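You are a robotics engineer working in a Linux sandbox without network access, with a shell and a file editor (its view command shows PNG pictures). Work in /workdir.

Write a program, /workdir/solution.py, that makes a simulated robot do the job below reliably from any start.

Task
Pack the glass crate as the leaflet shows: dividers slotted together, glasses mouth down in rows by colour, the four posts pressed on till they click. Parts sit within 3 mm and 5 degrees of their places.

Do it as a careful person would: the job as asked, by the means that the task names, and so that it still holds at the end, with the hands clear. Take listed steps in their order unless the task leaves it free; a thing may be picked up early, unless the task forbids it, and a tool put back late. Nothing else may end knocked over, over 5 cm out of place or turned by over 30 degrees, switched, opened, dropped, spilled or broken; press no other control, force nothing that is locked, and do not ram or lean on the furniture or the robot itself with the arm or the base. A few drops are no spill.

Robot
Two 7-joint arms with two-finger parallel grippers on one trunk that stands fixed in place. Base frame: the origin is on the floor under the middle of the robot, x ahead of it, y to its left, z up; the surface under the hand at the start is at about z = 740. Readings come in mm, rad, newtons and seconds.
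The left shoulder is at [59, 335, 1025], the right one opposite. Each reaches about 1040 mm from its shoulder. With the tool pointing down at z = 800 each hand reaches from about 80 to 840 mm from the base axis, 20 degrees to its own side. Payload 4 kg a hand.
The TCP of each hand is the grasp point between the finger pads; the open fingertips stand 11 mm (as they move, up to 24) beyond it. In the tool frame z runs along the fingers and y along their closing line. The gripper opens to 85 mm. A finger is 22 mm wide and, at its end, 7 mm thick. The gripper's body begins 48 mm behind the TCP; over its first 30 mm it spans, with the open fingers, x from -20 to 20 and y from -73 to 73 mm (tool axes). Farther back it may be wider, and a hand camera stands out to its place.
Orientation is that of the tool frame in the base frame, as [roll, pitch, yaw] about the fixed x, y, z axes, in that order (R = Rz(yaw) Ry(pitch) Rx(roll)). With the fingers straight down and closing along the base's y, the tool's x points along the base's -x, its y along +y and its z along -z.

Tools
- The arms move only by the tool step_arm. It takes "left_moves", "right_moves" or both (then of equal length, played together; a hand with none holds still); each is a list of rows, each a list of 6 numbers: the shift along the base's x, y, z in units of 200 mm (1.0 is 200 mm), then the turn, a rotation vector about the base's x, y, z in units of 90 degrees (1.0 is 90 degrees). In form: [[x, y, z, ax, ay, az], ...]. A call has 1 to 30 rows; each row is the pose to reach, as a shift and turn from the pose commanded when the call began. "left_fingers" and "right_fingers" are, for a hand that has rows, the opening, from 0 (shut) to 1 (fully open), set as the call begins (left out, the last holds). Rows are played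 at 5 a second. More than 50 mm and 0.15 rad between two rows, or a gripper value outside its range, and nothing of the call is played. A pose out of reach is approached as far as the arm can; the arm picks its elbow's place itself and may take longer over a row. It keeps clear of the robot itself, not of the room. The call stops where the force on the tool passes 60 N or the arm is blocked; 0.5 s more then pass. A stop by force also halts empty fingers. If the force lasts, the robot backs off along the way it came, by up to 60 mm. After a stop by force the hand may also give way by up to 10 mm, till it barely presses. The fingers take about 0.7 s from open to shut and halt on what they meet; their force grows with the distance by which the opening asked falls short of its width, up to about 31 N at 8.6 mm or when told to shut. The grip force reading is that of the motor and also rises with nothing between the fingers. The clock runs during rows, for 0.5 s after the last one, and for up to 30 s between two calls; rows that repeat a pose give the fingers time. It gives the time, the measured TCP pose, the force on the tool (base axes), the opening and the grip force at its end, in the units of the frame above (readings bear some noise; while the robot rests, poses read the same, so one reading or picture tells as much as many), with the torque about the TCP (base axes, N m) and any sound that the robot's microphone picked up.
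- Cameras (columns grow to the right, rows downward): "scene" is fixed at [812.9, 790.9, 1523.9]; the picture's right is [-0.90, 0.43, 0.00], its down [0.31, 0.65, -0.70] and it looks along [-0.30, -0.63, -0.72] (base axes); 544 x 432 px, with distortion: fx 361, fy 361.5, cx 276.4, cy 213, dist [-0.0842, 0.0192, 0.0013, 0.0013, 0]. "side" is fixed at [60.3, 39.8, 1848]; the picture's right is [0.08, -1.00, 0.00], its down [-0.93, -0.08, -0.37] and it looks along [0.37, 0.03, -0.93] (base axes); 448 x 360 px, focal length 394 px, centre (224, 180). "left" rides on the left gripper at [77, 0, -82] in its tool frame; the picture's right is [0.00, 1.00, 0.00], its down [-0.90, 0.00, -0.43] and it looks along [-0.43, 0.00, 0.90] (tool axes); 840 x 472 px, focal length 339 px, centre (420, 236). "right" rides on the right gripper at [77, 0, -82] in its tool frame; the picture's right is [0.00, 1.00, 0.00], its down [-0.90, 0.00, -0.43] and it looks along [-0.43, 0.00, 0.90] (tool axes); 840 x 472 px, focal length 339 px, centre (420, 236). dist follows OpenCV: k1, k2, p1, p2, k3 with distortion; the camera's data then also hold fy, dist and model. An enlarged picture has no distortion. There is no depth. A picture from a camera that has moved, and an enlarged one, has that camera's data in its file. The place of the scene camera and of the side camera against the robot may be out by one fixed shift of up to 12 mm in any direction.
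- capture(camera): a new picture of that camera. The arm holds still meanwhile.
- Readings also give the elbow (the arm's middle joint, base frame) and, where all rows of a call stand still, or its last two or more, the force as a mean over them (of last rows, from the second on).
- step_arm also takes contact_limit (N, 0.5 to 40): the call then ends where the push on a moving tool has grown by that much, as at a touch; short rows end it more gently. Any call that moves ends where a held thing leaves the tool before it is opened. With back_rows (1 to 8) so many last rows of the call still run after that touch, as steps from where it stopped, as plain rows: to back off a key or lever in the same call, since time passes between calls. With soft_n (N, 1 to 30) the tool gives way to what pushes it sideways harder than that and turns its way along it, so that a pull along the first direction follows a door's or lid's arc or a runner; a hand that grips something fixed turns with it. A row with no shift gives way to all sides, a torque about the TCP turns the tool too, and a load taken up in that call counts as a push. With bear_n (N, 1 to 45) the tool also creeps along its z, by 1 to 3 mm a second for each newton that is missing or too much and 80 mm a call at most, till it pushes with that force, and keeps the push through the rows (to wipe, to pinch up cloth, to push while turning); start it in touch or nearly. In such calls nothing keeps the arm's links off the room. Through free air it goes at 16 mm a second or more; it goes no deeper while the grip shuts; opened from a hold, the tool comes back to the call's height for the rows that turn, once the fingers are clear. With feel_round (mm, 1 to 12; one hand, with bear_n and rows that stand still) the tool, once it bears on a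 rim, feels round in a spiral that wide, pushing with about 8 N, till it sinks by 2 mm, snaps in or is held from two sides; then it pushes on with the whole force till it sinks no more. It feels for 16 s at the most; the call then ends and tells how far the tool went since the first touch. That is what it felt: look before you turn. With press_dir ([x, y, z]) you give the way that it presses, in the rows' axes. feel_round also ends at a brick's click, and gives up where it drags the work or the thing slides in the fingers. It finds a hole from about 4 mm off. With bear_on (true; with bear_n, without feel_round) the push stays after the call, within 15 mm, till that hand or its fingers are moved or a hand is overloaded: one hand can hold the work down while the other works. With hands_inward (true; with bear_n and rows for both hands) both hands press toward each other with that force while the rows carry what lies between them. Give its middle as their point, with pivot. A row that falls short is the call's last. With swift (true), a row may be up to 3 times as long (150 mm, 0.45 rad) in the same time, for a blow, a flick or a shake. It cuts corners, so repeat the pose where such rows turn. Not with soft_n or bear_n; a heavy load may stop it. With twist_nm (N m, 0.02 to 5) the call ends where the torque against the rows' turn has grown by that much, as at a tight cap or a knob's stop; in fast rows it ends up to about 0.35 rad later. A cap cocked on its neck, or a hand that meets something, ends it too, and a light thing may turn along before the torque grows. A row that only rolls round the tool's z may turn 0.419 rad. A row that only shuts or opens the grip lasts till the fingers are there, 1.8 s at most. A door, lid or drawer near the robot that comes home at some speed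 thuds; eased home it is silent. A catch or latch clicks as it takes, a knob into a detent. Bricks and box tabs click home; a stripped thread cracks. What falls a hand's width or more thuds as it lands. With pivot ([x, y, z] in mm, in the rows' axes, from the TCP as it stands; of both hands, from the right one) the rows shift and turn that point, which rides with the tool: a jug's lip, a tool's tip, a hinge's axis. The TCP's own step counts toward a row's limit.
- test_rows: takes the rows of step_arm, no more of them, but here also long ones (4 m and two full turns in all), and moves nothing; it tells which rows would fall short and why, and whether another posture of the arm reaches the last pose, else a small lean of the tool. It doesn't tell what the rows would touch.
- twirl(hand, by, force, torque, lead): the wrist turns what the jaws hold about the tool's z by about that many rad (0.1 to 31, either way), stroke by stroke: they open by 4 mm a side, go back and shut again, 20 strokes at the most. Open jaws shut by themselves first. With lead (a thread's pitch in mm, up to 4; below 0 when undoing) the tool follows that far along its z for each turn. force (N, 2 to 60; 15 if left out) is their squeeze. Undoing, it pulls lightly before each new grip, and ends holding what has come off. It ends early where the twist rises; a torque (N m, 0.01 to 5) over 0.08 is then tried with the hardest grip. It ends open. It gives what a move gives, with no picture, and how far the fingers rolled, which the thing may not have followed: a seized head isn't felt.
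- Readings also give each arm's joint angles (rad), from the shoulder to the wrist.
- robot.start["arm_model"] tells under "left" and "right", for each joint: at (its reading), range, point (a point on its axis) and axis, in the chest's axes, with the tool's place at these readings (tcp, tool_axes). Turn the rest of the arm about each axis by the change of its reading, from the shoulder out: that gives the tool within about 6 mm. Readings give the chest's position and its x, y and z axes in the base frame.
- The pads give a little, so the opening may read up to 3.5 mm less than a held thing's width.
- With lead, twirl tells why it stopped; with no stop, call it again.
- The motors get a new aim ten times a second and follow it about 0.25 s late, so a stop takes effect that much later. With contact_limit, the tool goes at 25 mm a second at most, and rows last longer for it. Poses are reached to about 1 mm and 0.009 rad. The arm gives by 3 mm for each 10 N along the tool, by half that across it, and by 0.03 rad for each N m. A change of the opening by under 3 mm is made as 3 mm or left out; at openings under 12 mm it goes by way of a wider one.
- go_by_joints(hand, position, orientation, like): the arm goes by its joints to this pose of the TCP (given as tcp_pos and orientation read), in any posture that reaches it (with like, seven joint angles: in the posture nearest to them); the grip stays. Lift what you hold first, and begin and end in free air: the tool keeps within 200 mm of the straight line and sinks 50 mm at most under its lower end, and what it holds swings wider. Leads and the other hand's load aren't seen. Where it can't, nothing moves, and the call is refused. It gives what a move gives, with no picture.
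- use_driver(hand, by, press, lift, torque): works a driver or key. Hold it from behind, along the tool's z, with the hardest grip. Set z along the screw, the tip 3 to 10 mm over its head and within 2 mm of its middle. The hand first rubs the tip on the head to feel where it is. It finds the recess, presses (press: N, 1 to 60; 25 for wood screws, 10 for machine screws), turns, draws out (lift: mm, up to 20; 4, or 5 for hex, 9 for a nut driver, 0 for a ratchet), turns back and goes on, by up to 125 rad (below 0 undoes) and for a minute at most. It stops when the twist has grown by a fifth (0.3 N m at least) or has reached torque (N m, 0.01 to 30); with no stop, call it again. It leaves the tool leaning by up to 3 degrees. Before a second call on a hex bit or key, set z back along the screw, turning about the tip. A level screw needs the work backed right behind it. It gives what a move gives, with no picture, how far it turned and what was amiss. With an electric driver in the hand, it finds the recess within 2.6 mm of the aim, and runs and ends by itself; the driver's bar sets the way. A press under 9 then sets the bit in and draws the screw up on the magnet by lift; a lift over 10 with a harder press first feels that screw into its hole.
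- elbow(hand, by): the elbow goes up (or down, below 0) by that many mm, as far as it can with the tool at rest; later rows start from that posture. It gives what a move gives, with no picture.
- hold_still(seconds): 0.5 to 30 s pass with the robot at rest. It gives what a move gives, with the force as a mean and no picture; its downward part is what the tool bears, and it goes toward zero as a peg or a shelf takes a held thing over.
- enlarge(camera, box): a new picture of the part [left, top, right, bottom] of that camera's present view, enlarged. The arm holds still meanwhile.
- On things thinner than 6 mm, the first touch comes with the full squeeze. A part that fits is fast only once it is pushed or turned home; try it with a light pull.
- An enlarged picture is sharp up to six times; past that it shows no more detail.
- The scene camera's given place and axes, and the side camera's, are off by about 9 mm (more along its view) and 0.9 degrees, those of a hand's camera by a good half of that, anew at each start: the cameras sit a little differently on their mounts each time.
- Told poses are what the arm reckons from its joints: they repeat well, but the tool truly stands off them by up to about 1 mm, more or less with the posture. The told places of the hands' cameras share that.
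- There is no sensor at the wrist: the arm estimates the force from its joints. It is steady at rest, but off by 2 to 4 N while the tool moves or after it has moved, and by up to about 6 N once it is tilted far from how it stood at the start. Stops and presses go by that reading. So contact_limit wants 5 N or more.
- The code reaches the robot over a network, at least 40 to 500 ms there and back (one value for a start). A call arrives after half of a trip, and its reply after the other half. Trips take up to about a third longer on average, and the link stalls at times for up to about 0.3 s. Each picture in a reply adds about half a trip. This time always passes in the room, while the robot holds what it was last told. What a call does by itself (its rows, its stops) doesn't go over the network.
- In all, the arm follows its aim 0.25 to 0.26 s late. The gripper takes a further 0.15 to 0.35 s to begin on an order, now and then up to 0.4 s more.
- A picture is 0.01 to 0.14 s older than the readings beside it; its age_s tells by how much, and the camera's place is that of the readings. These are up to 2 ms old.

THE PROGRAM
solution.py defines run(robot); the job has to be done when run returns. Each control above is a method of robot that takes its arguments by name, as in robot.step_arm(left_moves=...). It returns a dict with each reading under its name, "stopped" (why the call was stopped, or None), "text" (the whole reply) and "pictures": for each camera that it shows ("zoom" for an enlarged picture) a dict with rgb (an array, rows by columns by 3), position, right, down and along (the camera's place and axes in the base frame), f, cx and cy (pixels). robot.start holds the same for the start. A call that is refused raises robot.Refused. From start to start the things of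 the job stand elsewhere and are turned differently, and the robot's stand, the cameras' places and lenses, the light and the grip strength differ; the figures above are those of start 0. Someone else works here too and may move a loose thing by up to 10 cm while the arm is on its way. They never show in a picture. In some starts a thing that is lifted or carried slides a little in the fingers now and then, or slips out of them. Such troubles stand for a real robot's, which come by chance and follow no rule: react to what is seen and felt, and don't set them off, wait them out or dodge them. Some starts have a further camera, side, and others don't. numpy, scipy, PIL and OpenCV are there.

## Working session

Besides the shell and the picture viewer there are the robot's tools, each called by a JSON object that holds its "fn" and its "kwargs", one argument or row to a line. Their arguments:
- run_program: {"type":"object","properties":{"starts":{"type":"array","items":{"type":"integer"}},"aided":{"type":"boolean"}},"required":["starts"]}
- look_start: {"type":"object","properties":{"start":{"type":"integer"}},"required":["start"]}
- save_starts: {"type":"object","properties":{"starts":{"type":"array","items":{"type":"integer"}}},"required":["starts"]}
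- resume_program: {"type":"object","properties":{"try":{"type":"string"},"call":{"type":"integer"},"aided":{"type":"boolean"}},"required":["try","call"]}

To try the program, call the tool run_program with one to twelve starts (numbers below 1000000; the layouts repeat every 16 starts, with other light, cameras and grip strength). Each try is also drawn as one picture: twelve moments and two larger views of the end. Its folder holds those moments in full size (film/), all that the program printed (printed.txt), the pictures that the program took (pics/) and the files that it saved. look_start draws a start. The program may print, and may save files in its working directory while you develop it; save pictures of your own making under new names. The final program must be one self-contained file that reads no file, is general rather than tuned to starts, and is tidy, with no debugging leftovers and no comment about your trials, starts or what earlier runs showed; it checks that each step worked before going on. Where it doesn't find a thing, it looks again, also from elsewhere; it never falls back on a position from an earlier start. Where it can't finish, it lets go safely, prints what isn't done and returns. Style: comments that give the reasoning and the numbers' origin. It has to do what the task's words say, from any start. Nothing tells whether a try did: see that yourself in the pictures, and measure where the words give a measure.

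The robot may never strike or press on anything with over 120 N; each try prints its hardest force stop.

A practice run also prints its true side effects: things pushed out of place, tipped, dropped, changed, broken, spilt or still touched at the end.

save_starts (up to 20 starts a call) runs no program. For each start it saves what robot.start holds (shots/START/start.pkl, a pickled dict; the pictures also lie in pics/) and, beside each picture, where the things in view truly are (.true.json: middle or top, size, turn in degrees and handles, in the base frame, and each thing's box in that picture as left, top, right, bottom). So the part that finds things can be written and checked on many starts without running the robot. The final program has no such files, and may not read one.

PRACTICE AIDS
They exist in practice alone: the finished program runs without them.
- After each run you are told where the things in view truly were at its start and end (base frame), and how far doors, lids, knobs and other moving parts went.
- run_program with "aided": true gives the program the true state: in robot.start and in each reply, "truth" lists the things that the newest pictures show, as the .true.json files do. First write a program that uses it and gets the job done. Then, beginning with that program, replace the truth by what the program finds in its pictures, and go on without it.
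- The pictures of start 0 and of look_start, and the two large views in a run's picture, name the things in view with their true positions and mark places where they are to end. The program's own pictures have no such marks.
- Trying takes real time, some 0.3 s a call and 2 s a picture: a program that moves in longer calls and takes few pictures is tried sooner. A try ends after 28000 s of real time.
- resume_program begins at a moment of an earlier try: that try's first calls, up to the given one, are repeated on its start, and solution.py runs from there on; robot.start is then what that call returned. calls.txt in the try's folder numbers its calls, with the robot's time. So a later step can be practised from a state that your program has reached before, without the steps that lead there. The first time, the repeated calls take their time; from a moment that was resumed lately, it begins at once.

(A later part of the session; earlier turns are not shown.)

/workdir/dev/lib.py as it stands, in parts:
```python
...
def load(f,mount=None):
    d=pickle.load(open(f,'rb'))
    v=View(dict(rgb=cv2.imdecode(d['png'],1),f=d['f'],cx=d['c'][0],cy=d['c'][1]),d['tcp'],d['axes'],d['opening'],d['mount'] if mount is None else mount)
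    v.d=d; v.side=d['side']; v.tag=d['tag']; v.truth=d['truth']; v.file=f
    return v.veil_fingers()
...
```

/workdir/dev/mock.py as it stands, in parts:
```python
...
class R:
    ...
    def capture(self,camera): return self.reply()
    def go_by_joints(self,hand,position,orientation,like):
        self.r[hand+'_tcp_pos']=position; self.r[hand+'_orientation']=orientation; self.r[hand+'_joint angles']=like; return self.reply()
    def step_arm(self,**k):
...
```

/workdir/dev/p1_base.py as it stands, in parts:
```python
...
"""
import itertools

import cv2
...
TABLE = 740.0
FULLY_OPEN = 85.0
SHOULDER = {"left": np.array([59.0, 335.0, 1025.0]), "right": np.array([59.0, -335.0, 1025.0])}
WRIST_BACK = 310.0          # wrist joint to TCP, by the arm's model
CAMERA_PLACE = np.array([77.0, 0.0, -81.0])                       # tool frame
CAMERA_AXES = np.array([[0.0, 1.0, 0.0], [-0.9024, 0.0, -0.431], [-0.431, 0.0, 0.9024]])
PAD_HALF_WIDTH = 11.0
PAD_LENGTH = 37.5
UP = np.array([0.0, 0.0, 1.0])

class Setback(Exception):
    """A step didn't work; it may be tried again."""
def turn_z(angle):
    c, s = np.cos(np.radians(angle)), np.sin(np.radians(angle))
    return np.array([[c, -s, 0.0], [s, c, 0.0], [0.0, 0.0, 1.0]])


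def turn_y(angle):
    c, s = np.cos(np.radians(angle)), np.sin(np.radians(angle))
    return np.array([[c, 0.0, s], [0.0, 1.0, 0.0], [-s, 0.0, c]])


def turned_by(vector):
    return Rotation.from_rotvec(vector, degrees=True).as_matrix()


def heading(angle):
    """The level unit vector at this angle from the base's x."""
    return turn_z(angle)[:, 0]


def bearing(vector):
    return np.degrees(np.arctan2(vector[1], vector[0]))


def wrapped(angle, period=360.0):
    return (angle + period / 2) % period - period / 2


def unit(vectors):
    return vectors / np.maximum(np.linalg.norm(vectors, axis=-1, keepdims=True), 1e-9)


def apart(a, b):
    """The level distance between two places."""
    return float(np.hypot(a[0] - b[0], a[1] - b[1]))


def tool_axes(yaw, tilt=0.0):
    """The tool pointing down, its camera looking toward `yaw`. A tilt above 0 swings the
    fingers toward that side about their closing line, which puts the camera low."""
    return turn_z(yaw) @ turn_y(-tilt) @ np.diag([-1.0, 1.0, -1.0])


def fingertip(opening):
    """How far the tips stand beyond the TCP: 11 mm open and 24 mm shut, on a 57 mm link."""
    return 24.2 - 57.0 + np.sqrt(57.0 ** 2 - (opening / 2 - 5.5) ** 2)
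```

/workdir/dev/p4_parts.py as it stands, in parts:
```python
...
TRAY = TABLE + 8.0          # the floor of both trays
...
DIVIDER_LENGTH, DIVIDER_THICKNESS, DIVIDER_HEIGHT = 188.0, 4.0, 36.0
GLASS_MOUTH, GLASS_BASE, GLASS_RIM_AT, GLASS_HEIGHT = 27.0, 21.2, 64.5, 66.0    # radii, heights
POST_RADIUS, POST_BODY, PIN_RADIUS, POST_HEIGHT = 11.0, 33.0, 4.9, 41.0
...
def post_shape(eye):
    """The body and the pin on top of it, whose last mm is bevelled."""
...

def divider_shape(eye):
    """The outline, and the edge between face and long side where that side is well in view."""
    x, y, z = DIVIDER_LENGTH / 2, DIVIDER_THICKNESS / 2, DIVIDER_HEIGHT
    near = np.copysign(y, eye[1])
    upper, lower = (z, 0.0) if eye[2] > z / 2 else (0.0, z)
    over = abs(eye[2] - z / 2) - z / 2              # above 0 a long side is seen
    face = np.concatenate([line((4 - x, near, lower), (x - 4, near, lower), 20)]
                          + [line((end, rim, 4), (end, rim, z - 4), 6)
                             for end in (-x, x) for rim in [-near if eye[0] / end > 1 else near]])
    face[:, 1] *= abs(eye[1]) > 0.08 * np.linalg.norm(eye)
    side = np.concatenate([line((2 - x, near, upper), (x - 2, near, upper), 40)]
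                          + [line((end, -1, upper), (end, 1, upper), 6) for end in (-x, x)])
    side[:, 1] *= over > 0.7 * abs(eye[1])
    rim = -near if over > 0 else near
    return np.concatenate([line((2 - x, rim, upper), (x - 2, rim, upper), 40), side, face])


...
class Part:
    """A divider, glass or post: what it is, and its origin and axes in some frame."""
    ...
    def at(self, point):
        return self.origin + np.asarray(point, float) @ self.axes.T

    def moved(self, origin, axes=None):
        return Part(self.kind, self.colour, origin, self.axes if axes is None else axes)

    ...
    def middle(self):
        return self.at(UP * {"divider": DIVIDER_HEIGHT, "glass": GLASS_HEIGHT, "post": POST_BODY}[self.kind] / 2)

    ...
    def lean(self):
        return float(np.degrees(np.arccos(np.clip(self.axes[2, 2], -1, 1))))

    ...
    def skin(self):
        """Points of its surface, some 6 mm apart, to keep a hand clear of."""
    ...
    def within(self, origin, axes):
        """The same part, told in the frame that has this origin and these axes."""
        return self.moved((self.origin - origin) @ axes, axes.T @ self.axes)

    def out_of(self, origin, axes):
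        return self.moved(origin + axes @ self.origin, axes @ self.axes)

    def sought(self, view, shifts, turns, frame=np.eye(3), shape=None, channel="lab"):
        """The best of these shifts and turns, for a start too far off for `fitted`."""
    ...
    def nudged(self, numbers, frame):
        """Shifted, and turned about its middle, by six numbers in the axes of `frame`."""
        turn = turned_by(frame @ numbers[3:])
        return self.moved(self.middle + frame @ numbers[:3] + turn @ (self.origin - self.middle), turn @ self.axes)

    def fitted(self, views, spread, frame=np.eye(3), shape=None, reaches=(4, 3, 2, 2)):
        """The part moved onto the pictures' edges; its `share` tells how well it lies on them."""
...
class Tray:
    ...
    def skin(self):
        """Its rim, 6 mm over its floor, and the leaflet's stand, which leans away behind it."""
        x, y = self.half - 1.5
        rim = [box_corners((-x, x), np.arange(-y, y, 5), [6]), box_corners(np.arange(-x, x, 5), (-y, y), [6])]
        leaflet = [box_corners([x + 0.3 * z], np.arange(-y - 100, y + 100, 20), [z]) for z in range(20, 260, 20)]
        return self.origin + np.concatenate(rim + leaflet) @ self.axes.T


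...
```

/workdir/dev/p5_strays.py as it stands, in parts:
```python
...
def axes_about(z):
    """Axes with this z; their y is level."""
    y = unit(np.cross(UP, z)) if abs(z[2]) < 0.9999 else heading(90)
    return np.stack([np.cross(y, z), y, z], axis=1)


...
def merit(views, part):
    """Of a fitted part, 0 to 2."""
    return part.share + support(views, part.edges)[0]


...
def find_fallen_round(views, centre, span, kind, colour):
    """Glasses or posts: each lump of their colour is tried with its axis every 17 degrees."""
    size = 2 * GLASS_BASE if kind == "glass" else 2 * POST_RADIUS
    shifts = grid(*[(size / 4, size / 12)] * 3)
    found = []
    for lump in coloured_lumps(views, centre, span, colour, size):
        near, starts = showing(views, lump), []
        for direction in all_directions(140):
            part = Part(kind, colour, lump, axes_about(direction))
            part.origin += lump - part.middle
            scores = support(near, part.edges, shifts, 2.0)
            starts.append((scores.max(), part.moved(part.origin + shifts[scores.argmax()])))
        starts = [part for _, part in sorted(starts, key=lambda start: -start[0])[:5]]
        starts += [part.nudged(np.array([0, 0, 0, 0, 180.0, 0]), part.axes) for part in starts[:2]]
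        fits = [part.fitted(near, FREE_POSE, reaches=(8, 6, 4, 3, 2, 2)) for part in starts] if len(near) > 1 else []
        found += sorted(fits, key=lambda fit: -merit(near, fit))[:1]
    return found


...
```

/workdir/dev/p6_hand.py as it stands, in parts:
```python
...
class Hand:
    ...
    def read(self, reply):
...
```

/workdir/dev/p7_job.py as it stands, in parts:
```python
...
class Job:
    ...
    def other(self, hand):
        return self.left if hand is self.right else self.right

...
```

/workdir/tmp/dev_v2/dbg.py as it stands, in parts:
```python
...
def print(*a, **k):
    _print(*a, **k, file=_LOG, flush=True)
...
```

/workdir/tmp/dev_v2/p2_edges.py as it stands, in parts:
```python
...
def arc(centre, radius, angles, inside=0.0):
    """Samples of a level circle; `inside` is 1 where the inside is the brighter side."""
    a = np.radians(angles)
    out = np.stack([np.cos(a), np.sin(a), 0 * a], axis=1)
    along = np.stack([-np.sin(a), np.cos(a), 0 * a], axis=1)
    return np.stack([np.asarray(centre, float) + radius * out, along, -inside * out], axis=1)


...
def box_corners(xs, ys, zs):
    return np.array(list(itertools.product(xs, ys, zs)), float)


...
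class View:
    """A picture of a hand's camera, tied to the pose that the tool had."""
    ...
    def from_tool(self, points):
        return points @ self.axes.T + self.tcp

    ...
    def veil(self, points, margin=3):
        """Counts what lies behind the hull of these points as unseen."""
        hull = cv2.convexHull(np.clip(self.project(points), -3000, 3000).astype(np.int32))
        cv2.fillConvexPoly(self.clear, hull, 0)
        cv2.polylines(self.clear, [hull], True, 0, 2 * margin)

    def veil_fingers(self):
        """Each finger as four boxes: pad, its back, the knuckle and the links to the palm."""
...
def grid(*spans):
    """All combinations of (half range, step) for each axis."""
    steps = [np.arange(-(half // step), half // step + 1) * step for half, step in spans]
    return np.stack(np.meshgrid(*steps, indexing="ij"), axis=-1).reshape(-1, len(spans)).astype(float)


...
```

```bash
cd /workdir && python3 dev/t_find.py d | awk '{n+=gsub(/ ok/,""); if ($0 ~ /\[/) print} END{print n, "ok in", NR}'; cat > dev/t_err.py <<'E'
# errors of packed glasses in the crate's frame, by the last truth of each run, and the logged checks
exec(open('/workdir/dev/lib.py').read())
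import re
for r in sys.argv[1:]:
    L=open(r+'/log.txt').read()
    ch=[[float(x) for x in m.split()] for m in re.findall(r'check \[(.*?)\]',L)][4:13]
    lo=[[float(x) for x in m.split()] for m in re.findall(r'lowered \[(.*?)\].*True',L)][4:13]
    T=pickle.load(open(sorted(glob.glob(r+'/w*.pkl'))[-1],'rb'))['truth']
    if not T or not [t for t in T if 'crate' in t['name']]: continue
    c=[t for t in T if 'crate' in t['name']][0]; P=np.array([t['centre'][:2] for t in T if t['name'].endswith('glass') and apart(t['centre'],c['centre'])<110 and t['centre'][2]==780])
    if len(P)<9: continue
    best=None
    for dy in np.arange(-.5,.51,.1):
        q=(P-c['centre'][:2])@turn_z(c['yaw']+dy)[:2,:2]; e=q-np.round(q/64)*64
        if best is None or (e**2).sum()<best[0]: best=((e**2).sum(),q,e)
    _,q,e=best; o=np.lexsort((np.round(q[:,0]/64),-np.round(q[:,1]/64)))
    print(r[-8:],'true',np.hypot(*e[o].T).round(1),'mean',e.mean(axis=0).round(1),'| check',np.hypot(*np.array(ch)[:,:2].T).round(1),'| low',np.hypot(*np.array(lo)[:,:2].T).max().round(1))
E
python3 dev/t_err.py runs/012* runs/011*
```

```text
62 ok in 19
_start32 true [0.1 1.5 0.1 0.1 1.4 0.9 1.5 0.1 0.9] mean [-0.5 -0.2] | check [0.1 1.3 0.3 0.4 1.  0.5 0.9 0.6 1.2] | low 0.9
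_start37 true [1.2 1.1 0.6 1.3 1.  0.7 1.4 1.3 0.9] mean [-0.9 -0.1] | check [1.2 0.2 0.3 0.6 0.3 0.9 1.2 0.4 0.6] | low 1.4
_start38 true [3.8 5.1 3.4 4.  4.5 4.5 3.  3.6 3.5] mean [3.3 1.4] | check [0.3 0.3 0.8 0.3 0.6 1.  0.  0.6 0.4] | low 1.3
_start39 true [0.5 0.8 0.5 0.3 0.  0.3 1.5 1.4 1.1] mean [-0.2 -0.6] | check [0.1 0.6 0.9 0.4 0.2 0.6 1.5 1.2 0.8] | low 1.1
_start40 true [0.2 1.3 0.9 1.3 1.4 1.5 1.4 1.5 0.9] mean [-0.4  0. ] | check [0.3 0.8 1.5 1.1 1.4 1.1 0.9 0.7 0.5] | low 1.0
_start41 true [1.1 0.9 0.9 1.1 1.  0.9 1.5 1.4 1.2] mean [ 0.2 -0.5] | check [1.1 0.6 0.3 0.8 0.7 0.8 1.1 1.  0.6] | low 0.9
_start42 true [1.2 0.8 0.7 0.7 1.  0.5 1.  0.7 0.3] mean [ 0.3 -0.4] | check [0.9 1.1 0.7 0.5 0.9 0.6 0.5 0.9 0.7] | low 1.2
_start43 true [1.9 0.5 1.9 0.5 0.  1.  0.7 0.5 0.4] mean [-0.3  0.5] | check [0.2 0.4 0.9 0.3 0.  0.6 0.5 0.8 0.3] | low 1.2
_start19 true [0.7 0.6 0.7 0.4 1.  1.1 2.8 1.1 0.7] mean [ 0.8 -0.5] | check [0.3 0.4 0.5 0.9 0.8 0.3 2.5 0.4 0.4] | low 1.6
_start21 true [0.2 1.1 1.2 1.4 1.4 2.3 1.  1.9 1.3] mean [-0.8  0.7] | check [0.4 0.2 0.4 0.5 0.2 0.5 0.3 0.2 0.3] | low 0.9
_start26 true [0.6 1.2 1.4 0.7 1.  0.3 0.6 0.9 0.6] mean [ 0.7 -0.1] | check [0.2 1.2 1.1 0.4 0.5 0.3 0.5 0.5 0.1] | low 0.9
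```

```bash
cd /workdir && cat > dev/p6_hand.py <<'E'
# ---------------------------------------------------------------------------
# Moving a hand
# ---------------------------------------------------------------------------
UPPER_ARM, FOREARM = 421.0, 314.0
TRAVEL_HEIGHT = 900.0       # a held glass hangs 64 mm lower and still clears the others
DIVIDER_TRAVEL_HEIGHT = 866.0       # it hangs 45 mm lower and meets nothing over 800 high
PARKED = {"left": np.array([460.0, 420.0, 950.0]), "right": np.array([480.0, -350.0, 950.0])}


class Dropped(Setback):
    """What the hand held has left it."""


class OutOfReach(Setback):
    """The arm couldn't get where it was sent."""


def stand_of(axes):
    """A tool's stand as a yaw about its own axis and a lean (a rotation vector) from straight down."""
    along = axes[:, 2]
    lean = unit(np.cross(along, UP)) * angle_between(along, -UP)
    return bearing(-turned_by(-lean) @ axes[:, 0]), lean


def gentle_shares(rows):
    """How far along a move of this many full rows each row is, with short ones at both ends."""
    pace = np.r_[0.4, np.ones(int(np.ceil(rows)) - 1), 0.7, 0.3] if rows > 1 else np.array([0.6, 0.4])
    return np.cumsum(pace) / pace.sum()


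def hand_boxes(opening):
    """The half of the hand at +y, as boxes (lowest and highest corner) in the tool frame."""
    half, tip = opening / 2, fingertip(opening)
    return np.array([((-11, half, tip - 38), (11, half + 7, tip)),               # pad
                     ((-9, half + 7, tip - 45), (9, half + 14, tip - 10)),       # its back
                     ((-16, half, tip - 60), (16, half + 24, tip - 34)),         # knuckle
                     ((-20, 0, -78), (20, half + 36, tip - 48)),                 # links
                     ((-40, 0, -150), (40, 45, -78)),                            # body
                     ((-57, 0, -125), (-30, 25, -85)),                           # cable box
                     ((55, 0, -170), (103, 48, -82)),                            # camera
                     ((-48, 0, -330), (60, 48, -150))])                          # wrist


def hand_skin(tcp, axes, opening, count=2):
    """For each of the hand's boxes and each side, count x count x count points that span it."""
    boxes, shares = hand_boxes(opening), box_corners(*[np.linspace(0, 1, count)] * 3)
    points = boxes[:, :1] + shares * (boxes[:, 1:] - boxes[:, :1])
    return np.stack([points, points * [1, -1, 1]], axis=1) @ axes.T + tcp


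def hand_clearance(tcp, axes, opening, points):
    """The distance, up to 15 mm, from the hand to the nearest of these points, and from all
    but its fingers to a tray's floor."""
    boxes = hand_boxes(opening)
    local = (points - tcp) @ axes
    local[:, 1] = np.abs(local[:, 1])
    local = local[(local[:, 1] < 90) & (np.abs(local[:, 0] - 20) < 100) & (local[:, 2] < 40)]
    outside = np.maximum(boxes[:, None, 0] - local, local - boxes[:, None, 1])
    distances = np.linalg.norm(np.maximum(outside, 0), axis=-1) + np.minimum(outside.max(axis=-1), 0)
    return min(distances.min(initial=15.0), hand_skin(tcp, axes, opening)[2:, ..., 2].min() - TRAY)


class Hand:
    """One arm. Its yaw counts on through the wrist's one turn of travel, whose middle is where
    the camera looks back at the shoulder."""

    def __init__(self, robot, side):
        self.robot, self.side = robot, side
        self.mount = np.zeros(6)
        self.held = None            # the part in the fingers, in the tool's frame
        self.grasp = None           # how it was taken
        self.clicks = 0
        self.yaw = 0.0
        self.read(robot.start)

    def read(self, reply):
        self.reply = reply
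        self.tcp = np.array(reply[self.side + "_tcp_pos"], float)
        self.axes = Rotation.from_euler("xyz", reply[self.side + "_orientation"]).as_matrix()
        self.opening = reply[self.side + "_width"]
        self.force = np.array(reply[self.side + "_force"], float)  #D
        self.joints = reply[self.side + "_joint angles"]
        yaw, self.lean = stand_of(self.axes)
        self.yaw += wrapped(yaw - self.yaw)
        self.clicks += any(line.startswith("heard") and ("snap" in line or "click" in line)
                           for line in reply["text"].splitlines())
        if self.held and (self.opening < self.grasp.width / 2 or "held thing left" in (reply.get("stopped") or "")):
            part, self.held = self.held, None
            raise Dropped(f"the {part.name} slipped out of the fingers")
        return reply

    @property
    def carried(self):
        """The held part in the base frame."""
        return self.held.out_of(self.tcp, self.axes)

    @property
    def travel_height(self):
        return DIVIDER_TRAVEL_HEIGHT if self.held and self.held.kind == "divider" else TRAVEL_HEIGHT

    def middle_yaw(self, place):
        return bearing(np.asarray(place) - SHOULDER[self.side]) + 180.0

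    def roll(self, place, yaw):
        """How far the wrist is from the middle of its travel."""
        return wrapped(yaw - self.middle_yaw(place))

    def wrist(self, place, axes):
        """From the shoulder to the wrist joint."""
        return np.asarray(place) - WRIST_BACK * axes[:, 2] - SHOULDER[self.side]

    def strain(self, place, axes):
        """How awkward a pose is: near 0 well inside the arm's range, 1 or more at its limits."""
        reach = self.wrist(place, axes)
        distance = np.linalg.norm(reach)
        if not 250 < distance < UPPER_ARM + FOREARM:
            return 9.0
        out = reach / distance
        foot = (distance ** 2 + UPPER_ARM ** 2 - FOREARM ** 2) / (2 * distance)
        elbow = foot * out + np.sqrt(UPPER_ARM ** 2 - foot ** 2) * unit(UP - out[2] * out)
        bend = angle_between(reach - elbow, axes[:, 2])
        roll = abs(self.roll(place, stand_of(axes)[0]))
        # The elbow folds to 243 mm, the wrist bends by 117 degrees and rolls by 175; a wall
        # stands at the table's right end.
        return max((distance - 660) / 55, (340 - distance) / 65, (bend - 95) / 17, (roll - 120) / 45,
                   np.sqrt(roll / 1800), (-500 - SHOULDER[self.side][1] - reach[1]) / 70)

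    @property
    def wound_up(self):
        """Whether the shoulder or the wrist has gone over into its mirror posture. That reaches
        the same poses, but meets the stops of the rolling joints."""
        return max(np.abs(self.joints[0:5:2])) > 1.5 or self.joints[5] < 0.3

    def unwind(self):
        """Brings the arm, high over its parking place, into the posture with the elbow up and the
        rolling joints amid their travel."""
        home = np.r_[PARKED[self.side][:2], 1090.0]
        with contextlib.suppress(OutOfReach):
            self.rise(home[2])
        try:
            self.read(self.robot.go_by_joints(hand=self.side, position=home.tolist(), orientation=[np.pi, 0.0, 0.0],
                                              like=[0.0, 0.1, 0.0, 1.5, 0.0, 1.5, 0.0]))
        except self.robot.Refused:
            self.go(home, tool_axes(180))
        self.yaw = self.middle_yaw(self.tcp) + self.roll(self.tcp, self.yaw)

    def park(self):
        if self.wound_up:
            self.unwind()
        self.rise()
        if apart(self.tcp, PARKED[self.side]) > 60 or np.linalg.norm(self.lean) > 10:
            self.go(PARKED[self.side], tool_axes(180))

    def play(self, poses, opening=None, **options):
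        """One call of step_arm. The rows are counted from the pose as read, while the robot
        counts from the pose last commanded: that takes out what the last move left over."""
        rows = [[*((place - self.tcp) / 200).tolist(),
                 *(Rotation.from_matrix(axes @ self.axes.T).as_rotvec(degrees=True) / 90).tolist()]
                for place, axes in poses]
        options[self.side + "_moves"] = rows
        if opening is not None:
            options[self.side + "_fingers"] = float(np.clip(opening / FULLY_OPEN, 0, 1))
        try:
            return self.read(self.robot.step_arm(**options))
        except self.robot.Refused as refusal:
            raise Setback(f"a move of the {self.side} arm was refused ({refusal})") from None

    def play_freely(self, poses, opening=None):
        # 22 rows keep a call's turn under half a turn, which a rotation vector can hold.
        for part in np.array_split(np.arange(len(poses)), (len(poses) + 21) // 22):
            reply = self.play([poses[i] for i in part], opening)
            if reply["stopped"] or "out of reach" in reply["text"]:
                raise OutOfReach(f"the {self.side} arm didn't get there ({reply['stopped'] or 'out of reach'})")

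    def path(self, place, axes):
        """Poses from here to there that start and end gently. TCP and wrist go straight, but
        bend outward where the wrist would pass closer to the shoulder than the elbow folds."""
        yaw, lean = stand_of(axes)
        yaw = self.middle_yaw(place) + self.roll(place, yaw)
        nearest = min(300.0, *(np.hypot(*self.wrist(*end)[:2]) for end in ((self.tcp, self.axes), (place, axes))))

        def pose(share):
            turned = turned_by(self.lean + share * (lean - self.lean)) @ tool_axes(self.yaw + share * (yaw - self.yaw))
            point = self.tcp + share * (place - self.tcp)
            out = self.wrist(point, turned) * [1, 1, 0]
            return point + unit(out) * max(0.0, nearest - np.linalg.norm(out)), turned

        shares = np.linspace(0, 1, 41)
        points, stands = map(np.array, zip(*map(pose, shares)))
        # A row may go 50 mm and turn by 8.6 degrees; a load is carried more gently.
        ways = np.linalg.norm(np.diff(points, axis=0), axis=1) / (30.0 if self.held else 45.0)
        turns = np.degrees(Rotation.from_matrix(stands[1:] @ stands[:-1].transpose(0, 2, 1)).magnitude()) / 7.5
        rows = np.r_[0, np.cumsum(np.maximum(ways, turns) + 1e-6)]
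        return [pose(share) for share in np.interp(gentle_shares(rows[-1]) * rows[-1], rows, shares)]

    def go(self, place, axes, opening=None, rest=0):
        """A move through free air."""
        poses = self.path(np.array(place, float), axes)
        self.play_freely(poses + poses[-1:] * rest, opening)

    def pose_at(self, place, axes):
        """Like `go`, and then takes out what is left: moves end up to 1 mm and 0.5 degrees off."""
        self.go(place, axes, rest=2)
        if np.linalg.norm(self.tcp - place) > 0.5:
            self.go(place, axes, rest=1)

    def shift(self, way, step):
        self.play_freely([(self.tcp + share * way, self.axes) for share in gentle_shares(np.linalg.norm(way) / step)])

    def rise(self, height=None):
        way = (height or self.travel_height) - self.tcp[2]
        if way > 1:
            self.shift(way * UP, 30.0 if self.held else 45.0)

    def travel(self, place, axes, opening=None):
        """Up, across and down to `place`."""
        self.rise()
        self.go([place[0], place[1], max(place[2], self.travel_height)], axes, opening)
        self.go(place, axes, rest=2)

    def feel(self, way, limit=8.0, step=2.5):
        """Goes by `way` and tells whether a touch stopped it. The arm follows 0.25 s late and
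        gives 0.3 mm a newton, so each mm of `step` adds up to 4 N to a touch."""
        places = np.linspace(self.tcp, self.tcp + way, int(np.linalg.norm(way) / step) + 2)[1:]
        for part in np.array_split(places, (len(places) + 29) // 30):
            if self.play([(place, self.axes) for place in part], contact_limit=limit)["stopped"]:
                return True
        return False

    def feel_round(self, width, push):
        """Searches in a spiral for the way down, and pushes on when it has found it."""
        self.play([(self.tcp, self.axes)] * 2, bear_n=push, feel_round=width, press_dir=[0.0, 0.0, -1.0])

    def grip(self, opening):
        self.play([(self.tcp, self.axes)] * 2, opening)

    def close_on(self, grasp):
        """Shuts the fingers, and checks by their opening that the part is between them."""
        self.grip(0)
        print('   gripped', self.opening, self.tcp - grasp.tcp, self.force)  #D
        if abs(self.opening - grasp.width) > min(4.0, grasp.width / 2):
            self.grip(grasp.width + grasp.play)
            raise Setback(f"the fingers didn't close on the {grasp.part.name}")
        self.grasp, self.held = grasp, grasp.part.within(self.tcp, self.axes)
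        self.held.origin[1] += grasp.held.middle[1] - self.held.middle[1]      # the fingers centre it

    def let_go(self, wider, away=45.0 * UP):
        """Opens the fingers and leaves the part, which it returns as it was left."""
        part, self.held = self.carried, None
        self.grip(max(self.opening, self.grasp.width) + wider)
        self.shift(away, 15.0)
        return part

    def look(self):
        picture = self.robot.capture(camera=self.side)["pictures"][self.side]
        return View(picture, self.tcp, self.axes, self.opening, self.mount).veil_fingers()

    def look_from(self, eye, axes):
        """Brings the camera to `eye` and takes a picture once the arm is at rest."""
        self.rise()
        self.go(eye - axes @ CAMERA_PLACE, axes, None if self.held else FULLY_OPEN, rest=2)
        view = self.look()
        if self.held:
            view.veil(self.carried.skin())
        return view

    def look_at(self, place, height, yaw, back, obstacles=np.zeros((0, 3))):
        """A picture of a place on the table from about `height` over it and `back` before it,
        with the yaw and tilt near this one that suit the arm best."""
        options = []
        for turn, tilt, higher in itertools.product(range(-30, 31, 10), (0, -10, 10, -20, 20), (0, 70)):
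            eye, axes = np.r_[place[:2], TABLE + height + higher] - back * heading(yaw), tool_axes(yaw + turn, tilt)
            tcp = eye - axes @ CAMERA_PLACE
            options.append((4 * self.strain(tcp, axes) ** 2 + abs(turn) / 60 + abs(tilt) / 30 + higher / 50
                            + 15 - hand_clearance(tcp, axes, FULLY_OPEN, obstacles), (eye, axes)))
        return self.look_from(*cheapest(options))


E
python3 - <<'E'
def sub(f,a,b):
    s=open(f).read(); assert s.count(a)==1,(f,a,s.count(a)); open(f,'w').write(s.replace(a,b))
f='/workdir/dev/p1_base.py'
sub(f,'import itertools\n','import contextlib\nimport itertools\n')
sub(f,'''def apart(a, b):''','''def angle_between(a, b):
    return float(np.degrees(np.arccos(np.clip(unit(a) @ unit(b), -1, 1))))


def cheapest(options):
    """The choice with the lowest cost, of pairs (cost, choice)."""
    return min(options, key=lambda option: option[0])[1]


def apart(a, b):''')
sub(f,'''PAD_HALF_WIDTH = 11.0
PAD_LENGTH = 37.5
''','')
f='/workdir/dev/p4_parts.py'
sub(f,'''        return float(np.degrees(np.arccos(np.clip(self.axes[2, 2], -1, 1))))''','''        return angle_between(self.axes[:, 2], UP)''')
sub(f,'''def divider_shape(eye):''','''def post_top_shape(eye):
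    """From above, the top's whole rim shows too, and tells how far off the post is."""
    return np.concatenate([post_shape(eye), arc(POST_BODY * UP, POST_RADIUS, bearing(eye) + np.arange(-100, 101, 8)),
                           arc(POST_HEIGHT * UP, PIN_RADIUS - 1.0, np.arange(0, 360, 30))])


def divider_shape(eye):''')
f='/workdir/dev/p5_strays.py'
sub(f,'''        found += sorted(fits, key=lambda fit: -merit(near, fit))[:1]
    return found
''','''        best = max(fits, key=lambda fit: merit(near, fit), default=None)
        # True ones have a merit of 1.3 (glass) and 1.6 (post) or more; lumps of other things less.
        if best and merit(near, best) > (1.15 if kind == "glass" else 1.52):
            best.axes = axes_about(best.axes[:, 2]) if best.lean > 2.5 else np.eye(3)
            found.append(best)
    return found
''')
E
cat > dev/p7_grasps.py <<'E'
# ---------------------------------------------------------------------------
# Grasps, and seeing parts from close by
# ---------------------------------------------------------------------------
PACK, PASS, SHIFT = "pack it", "pass it to the other hand", "lay it elsewhere"
GLASS_WIDTH = 46.5          # where the fingertips meet it, 42 mm from its mouth
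ON_ITS_SIDE = turn_y(-90.0)         # from the base's axes to those of a part that lies along x
OVERTURNED = np.diag([1.0, -1.0, -1.0])


class Grasp:
    """Where on a part the middle of the fingertips goes and how the tool stands (both in the
    part's frame), how wide the part is there, how much wider the fingers come in, and what the
    grasp is good for. With `to_floor` the fingertips may meet what the part lies on."""

    def __init__(self, part, point, stand, width, play, use=PACK, to_floor=False):
        self.part, self.point, self.stand = part, point, stand
        self.width, self.play, self.use, self.to_floor = width, play, use, to_floor
        self.axes = part.axes @ stand
        self.tcp = part.at(point) - fingertip(width) * self.axes[:, 2]
        self.held = part.within(self.tcp, self.axes)
        self.lean = angle_between(self.axes[:, 2], -UP)

    def on(self, part):
        """The same grasp on the part in another place."""
        return Grasp(part, self.point, self.stand, self.width, self.play, self.use, self.to_floor)


def divider_grasps(part):
    # By its faces, 14 mm off its middle, so that the camera is right over one end.
    grasps = [Grasp(part, (x, 0, DIVIDER_HEIGHT - 15), tool_axes(yaw), DIVIDER_THICKNESS, 20)
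              for x, yaw in ((-14, 0), (14, 180))]
    # To pass it on, one hand holds it well to one end, which leaves the middle to the other.
    for x, yaw in itertools.product((-72, -58, -44, 44, 58, 72), (0, 180)):
        grasps += [Grasp(part, (x, 0, 15), OVERTURNED @ tool_axes(yaw), DIVIDER_THICKNESS, 20, PASS),
                   Grasp(part, (x, 0, DIVIDER_HEIGHT - 15), tool_axes(yaw), DIVIDER_THICKNESS, 20, PASS)]
        # One that lies flat is pinched by its long edges, with the fingertips level.
        along = part.axes[:, 0] * np.cos(np.radians(yaw))
        stand = part.axes.T @ tool_axes(bearing(along), 90 - angle_between(along, UP))
        across, through = np.abs(stand[2, 1]), np.abs(stand[1, 1])
        if across > 0.75:
            point = np.array([x, 0, DIVIDER_HEIGHT / 2]) + (5 + through * DIVIDER_HEIGHT / 2) * stand[:, 2]
            grasps += [Grasp(part, point, stand, DIVIDER_HEIGHT * across + DIVIDER_THICKNESS * through, play, PASS, True)
                       for play in (12, 7)]
    return grasps


def glass_grasps(part):
    yaws = range(0, 360, 15)
    # The fingertips stay 6 mm over the dividers.
    grasps = [Grasp(part, 42 * UP, tool_axes(yaw, tilt), GLASS_WIDTH, play)
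              for yaw in yaws for tilt in (0, -10, -20, -30) for play in (18, 10)]
    # One that stands on its base or lies is held near its mouth, which leaves the base free.
    grasps += [Grasp(part, 24 * UP, OVERTURNED @ tool_axes(yaw, tilt), 2 * GLASS_MOUTH - 1, 14, PASS)
               for yaw in yaws for tilt in (0, -20, -35)]
    return grasps + [Grasp(part, (10, 0, along), ON_ITS_SIDE @ tool_axes(yaw, tilt), 2 * GLASS_MOUTH - 2, play, PASS)
                     for yaw in (0, 180) for tilt in (0, -20, 20, -40, 35) for along in (14, 22) for play in (16, 9)]


def post_grasps(part):
    width = 2 * POST_RADIUS
    if part.lean < 30:
        return [Grasp(part, 14 * UP, tool_axes(yaw, tilt), width, 10) for yaw in range(0, 360, 15) for tilt in (0, -15, -30, -45)]
    # A lying post, whose x points down, stands up when the tool swings by 90 degrees. At a tilt
    # over 44 the camera would meet the table.
    grasps = [Grasp(part, (1, 0, along), ON_ITS_SIDE @ tool_axes(180, tilt), width, 10)
              for along in (13, 17, 20) for tilt in (44, 40, 35)]
    # Where there is no room for that it is first laid elsewhere: by its sides, or by its ends
    # where something lies close beside it.
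    grasps += [Grasp(part, (depth, 0, along), ON_ITS_SIDE @ tool_axes(yaw, tilt), width, 10, SHIFT)
               for yaw in (0, 180) for along in (8, 16, 24)
               for tilt, depth in ((0, 4), (0, 2.5), (-20, 2), (-40, 1), (-55, 0), (20, 2), (35, 1))]
    return grasps + [Grasp(part, (depth, aside, POST_HEIGHT / 2), ON_ITS_SIDE @ tool_axes(yaw, tilt), POST_HEIGHT, 10, SHIFT)
                     for yaw in (90, 270) for aside in (0, -6, 6)
                     for tilt, depth in ((0, 6), (0, 3.5), (-20, 4), (-35, 2), (20, 4), (30, 3))]


def grasps_of(part, use=None, steepest=58.0):
    """All grasps, or those of one use, whose tool leans by no more than `steepest`."""
    grasps = {"divider": divider_grasps, "glass": glass_grasps, "post": post_grasps}[part.kind](part)
    return [grasp for grasp in grasps if grasp.lean <= steepest and use in (None, grasp.use)]


def upright_tilt(held):
    """The tool's tilt at which a held part's z points up."""
    z = held.axes[:, 2]
    return float(np.degrees(np.arctan2(-z[0], -z[2])))


def pose_for(held, origin, yaw):
    """The hand's (TCP, axes) that holds a part upright with its origin there."""
    axes = tool_axes(yaw, upright_tilt(held))
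    return origin - axes @ held.origin, axes


def seen_closely(view, part):
    """A part that rests within some mm of where it is thought to be, as this picture shows it."""
    if part.kind == "divider":
        frame = turn_z(bearing(part.axes[:, 0]))
        part = part.sought(view, grid((10, 1.0), (6, 0.6), (0, 1)), grid((0, 1), (0, 1), (4, 0.5)), frame)
        return part.fitted([view], (2, 1, 0.5, 0.01, 0.01, 1), frame, reaches=(3, 2, 2))
    lying = part.lean > 30 and part.lean < 150
    turns, turning = grid((0, 1), (0, 1), (16 * lying, 4)), 4 if lying else 0.01
    if part.kind == "post":
        part = part.sought(view, grid((7, 1.0), (7, 1.0), (0, 1)), turns, channel="hue")
        return part.fitted([view], (2, 2, 0.5, 0.01, 0.01, turning))
    # From afar, a glass on a tray may have been taken for one on the table, or the other way round.
    standing = part.lean < 1 and part.origin[2] < TRAY + 4
    starts = [part] + [part.moved(np.r_[part.origin[:2], foot]) for foot in (TABLE, TRAY) if standing]
    return max((start.sought(view, grid((9, 1.0), (9, 1.0), (0, 1)), turns)
                .fitted([view], (2, 2, 0.3, 0.01, 0.01, turning), reaches=(3, 2, 2)) for start in starts),
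               key=lambda fit: fit.share)


def seen_in_hand(view, held, slides):
    """The held part as the picture shows it. The pads fix its y, and its turn about x and z.
    It may have slid along any of these directions (tool frame), so each is tried in steps;
    nothing but a clearly better fit is taken for a slide."""
    shape = post_top_shape if held.kind == "post" else None

    def fit(shift, turn=0.0):
        start = held.nudged(np.r_[shift, 0, turn, 0], np.eye(3)).out_of(view.tcp, view.axes)
        seen = start.fitted([view], (1.5, 0.5, 1.5, 0.3, 1.5, 0.3), view.axes, shape, reaches=(5, 3, 2, 2))
        return seen.share - min(0.012 * np.linalg.norm(shift), 0.12) - 0.01 * abs(turn), seen

    fits = [fit(np.zeros(3))] + [fit(far * way * [1, 0, 1]) for way in slides for far in np.arange(2.5, 21, 2.5)]
    if max(worth for worth, _ in fits) < 0.5:
        fits += [fit(shift, turn) for shift in grid((6, 3), (0, 1), (6, 3)) for turn in (-12, -6, 0, 6, 12)]
    seen = max(fits, key=lambda f: f[0])[1]
    held = seen.within(view.tcp, view.axes)
    held.share = seen.share
    return held


def seen_in_air(view, part, holder):
    """A part in the other hand, whose tool has the axes `holder`, as this picture shows it.
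    Pinched by its edges, a divider may have rolled between the pads."""
    turns = grid((21, 7) if part.kind == "divider" else (0, 1), (6, 1.5), (0, 1))
    shifts = grid((9, 1.5), (9, 1.5), (6, 3)) @ (holder.T @ view.axes).T
    shifts = shifts[np.abs(shifts[:, 1]) < 4.6]             # the pads hold it in their middle
    return part.sought(view, shifts, turns, holder).fitted([view], (2, 2, 2, 4, 2, 1), holder, reaches=(3, 2, 2))


def seen_in_place(views, part):
    """A packed part, as these pictures show it."""
    if part.kind == "divider":          # the guides fix all but its height and pitch
        starts = [part.nudged(np.array([0, 0, up, 0, 0, 0.0]), part.axes) for up in (0, 4, 8)]
        spread = (1, 0.3, 3, 0.3, 2, 0.2)
    else:
        starts = [part.moved(part.origin + shift) for shift in grid((2.5, 2.5), (2.5, 2.5), (0, 1))]
        spread = (2, 2, 0.5, 0.5, 0.5, 0.01)
    return max((start.fitted(views, spread, part.axes, reaches=(4, 3, 2)) for start in starts), key=lambda fit: fit.share)


def sits_in(part, place):
    """Whether a part is in this place. A glass has 5 mm of play toward the corners of its cell."""
    aligned = part.kind != "divider" or abs(part.axes[:, 0] @ place.axes[:, 0]) > 0.997
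    return (part.name == place.name and aligned and apart(part.middle, place.middle) < 6
            and abs(part.middle[2] - place.middle[2]) < 3 and angle_between(part.axes[:, 2], place.axes[:, 2]) < 4)


E
cat > tmp/a.py <<'E'
exec(open('/workdir/dev/lib.py').read()); exec(open('dev/p6_hand.py').read()); exec(open('dev/p7_grasps.py').read())
n=0;o=[]
for f in sorted(glob.glob('runs/01[12]*/w*_aim.pkl')):
    d=pickle.load(open(f,'rb')); h=d['held']
    if h['kind']!='post': continue
    v=load(f); held=Part('post','red',h['origin'],h['axes'])
    s=seen_in_hand(v,held,[-v.axes[2],np.array([.64,0,.77])])
    w=v.axes@(s.origin-held.origin); T=[t for t in v.truth if 'post' in t['name'] and np.linalg.norm(t['centre']-v.from_tool(s.at((0,0,20.5))))<25]
    o.append('%s/%s up %.1f side %.1f tilt %.1f sh %.2f %s'%(f[14:16],f[-11:-8],w[2],np.hypot(*w[:2]),upright_tilt(s)-upright_tilt(held),s.share,(v.from_tool(s.at((0,0,20.5)))-T[0]['centre']).round(1) if T else ''))
print('\n'.join(x for x in o if '[' in x or abs(float(x.split()[2]))>1)); print(len(o), min(float(x.split()[8]) for x in o))
E
python3 tmp/a.py
```

```text
19/059 up -0.4 side 0.3 tilt -0.9 sh 0.88 [-0.8  0.2 -0. ]
19/063 up -2.1 side 0.2 tilt -0.3 sh 0.78 [-0.4 -0.7 -0.4]
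21/058 up -2.8 side 0.5 tilt -0.2 sh 0.82 [ 0.2  0.9 -2.7]
21/062 up -0.6 side 0.3 tilt -0.6 sh 0.78 [-0.7 -0.7 -1.4]
21/066 up 1.5 side 0.9 tilt -0.2 sh 0.80 
26/058 up -1.2 side 0.6 tilt -0.3 sh 0.84 
26/066 up 0.4 side 0.5 tilt -0.6 sh 0.80 [-0.2  0.4 -0.4]
26/070 up 0.7 side 0.9 tilt 0.5 sh 0.82 [ 0.1 -0.2 -1.2]
32/064 up -0.0 side 0.1 tilt 0.2 sh 0.83 [0.3 0.9 0.2]
37/058 up -1.4 side 0.6 tilt -0.2 sh 0.86 [-0.   0.2 -1.4]
37/062 up 0.2 side 0.8 tilt -0.0 sh 0.85 [-0.4 -0.7 -1.2]
38/058 up -0.7 side 0.9 tilt -0.5 sh 0.84 [ 0.4  0.2 -0.3]
38/068 up -1.1 side 0.2 tilt -1.1 sh 0.80 [ 0.1  0.4 -1. ]
38/069 up 1.6 side 0.5 tilt 0.7 sh 0.73 [  0.5  -0.1 -12. ]
38/071 up -0.4 side 1.0 tilt -0.1 sh 0.88 [  0.5  -0.2 -12.9]
38/077 up -0.9 side 0.4 tilt -0.1 sh 0.80 [ 0.6  0.3 -1.4]
39/062 up -0.9 side 0.5 tilt 0.2 sh 0.81 [ 0.9  0.4 -2.2]
39/070 up 0.9 side 1.2 tilt -0.6 sh 0.69 [ 0.3  0.3 -0.3]
40/061 up -0.4 side 0.1 tilt -0.0 sh 0.77 [-0.1 -1.   0.2]
40/068 up -0.7 side 0.7 tilt -0.2 sh 0.83 [ 0.5 -1.2 -2.1]
41/061 up -0.6 side 0.2 tilt -0.5 sh 0.79 [ 0.8 -0.  -1.1]
41/065 up 1.0 side 1.2 tilt -0.2 sh 0.80 [ 0.2  0.6 -0.9]
42/058 up -2.0 side 0.6 tilt -0.1 sh 0.81 
42/066 up -0.3 side 0.3 tilt -0.1 sh 0.74 [ 0.8  0.6 -1.2]
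42/070 up -0.7 side 0.4 tilt -0.2 sh 0.81 [-0.2  0.  -2.2]
43/058 up -1.6 side 1.2 tilt -0.4 sh 0.87 
43/069 up 0.4 side 1.1 tilt -0.3 sh 0.80 [ 0.6  0.1 -0.7]
43/073 up 0.8 side 0.6 tilt 0.2 sh 0.80 [ 0.7  0.5 -1.6]
48 0.67
```

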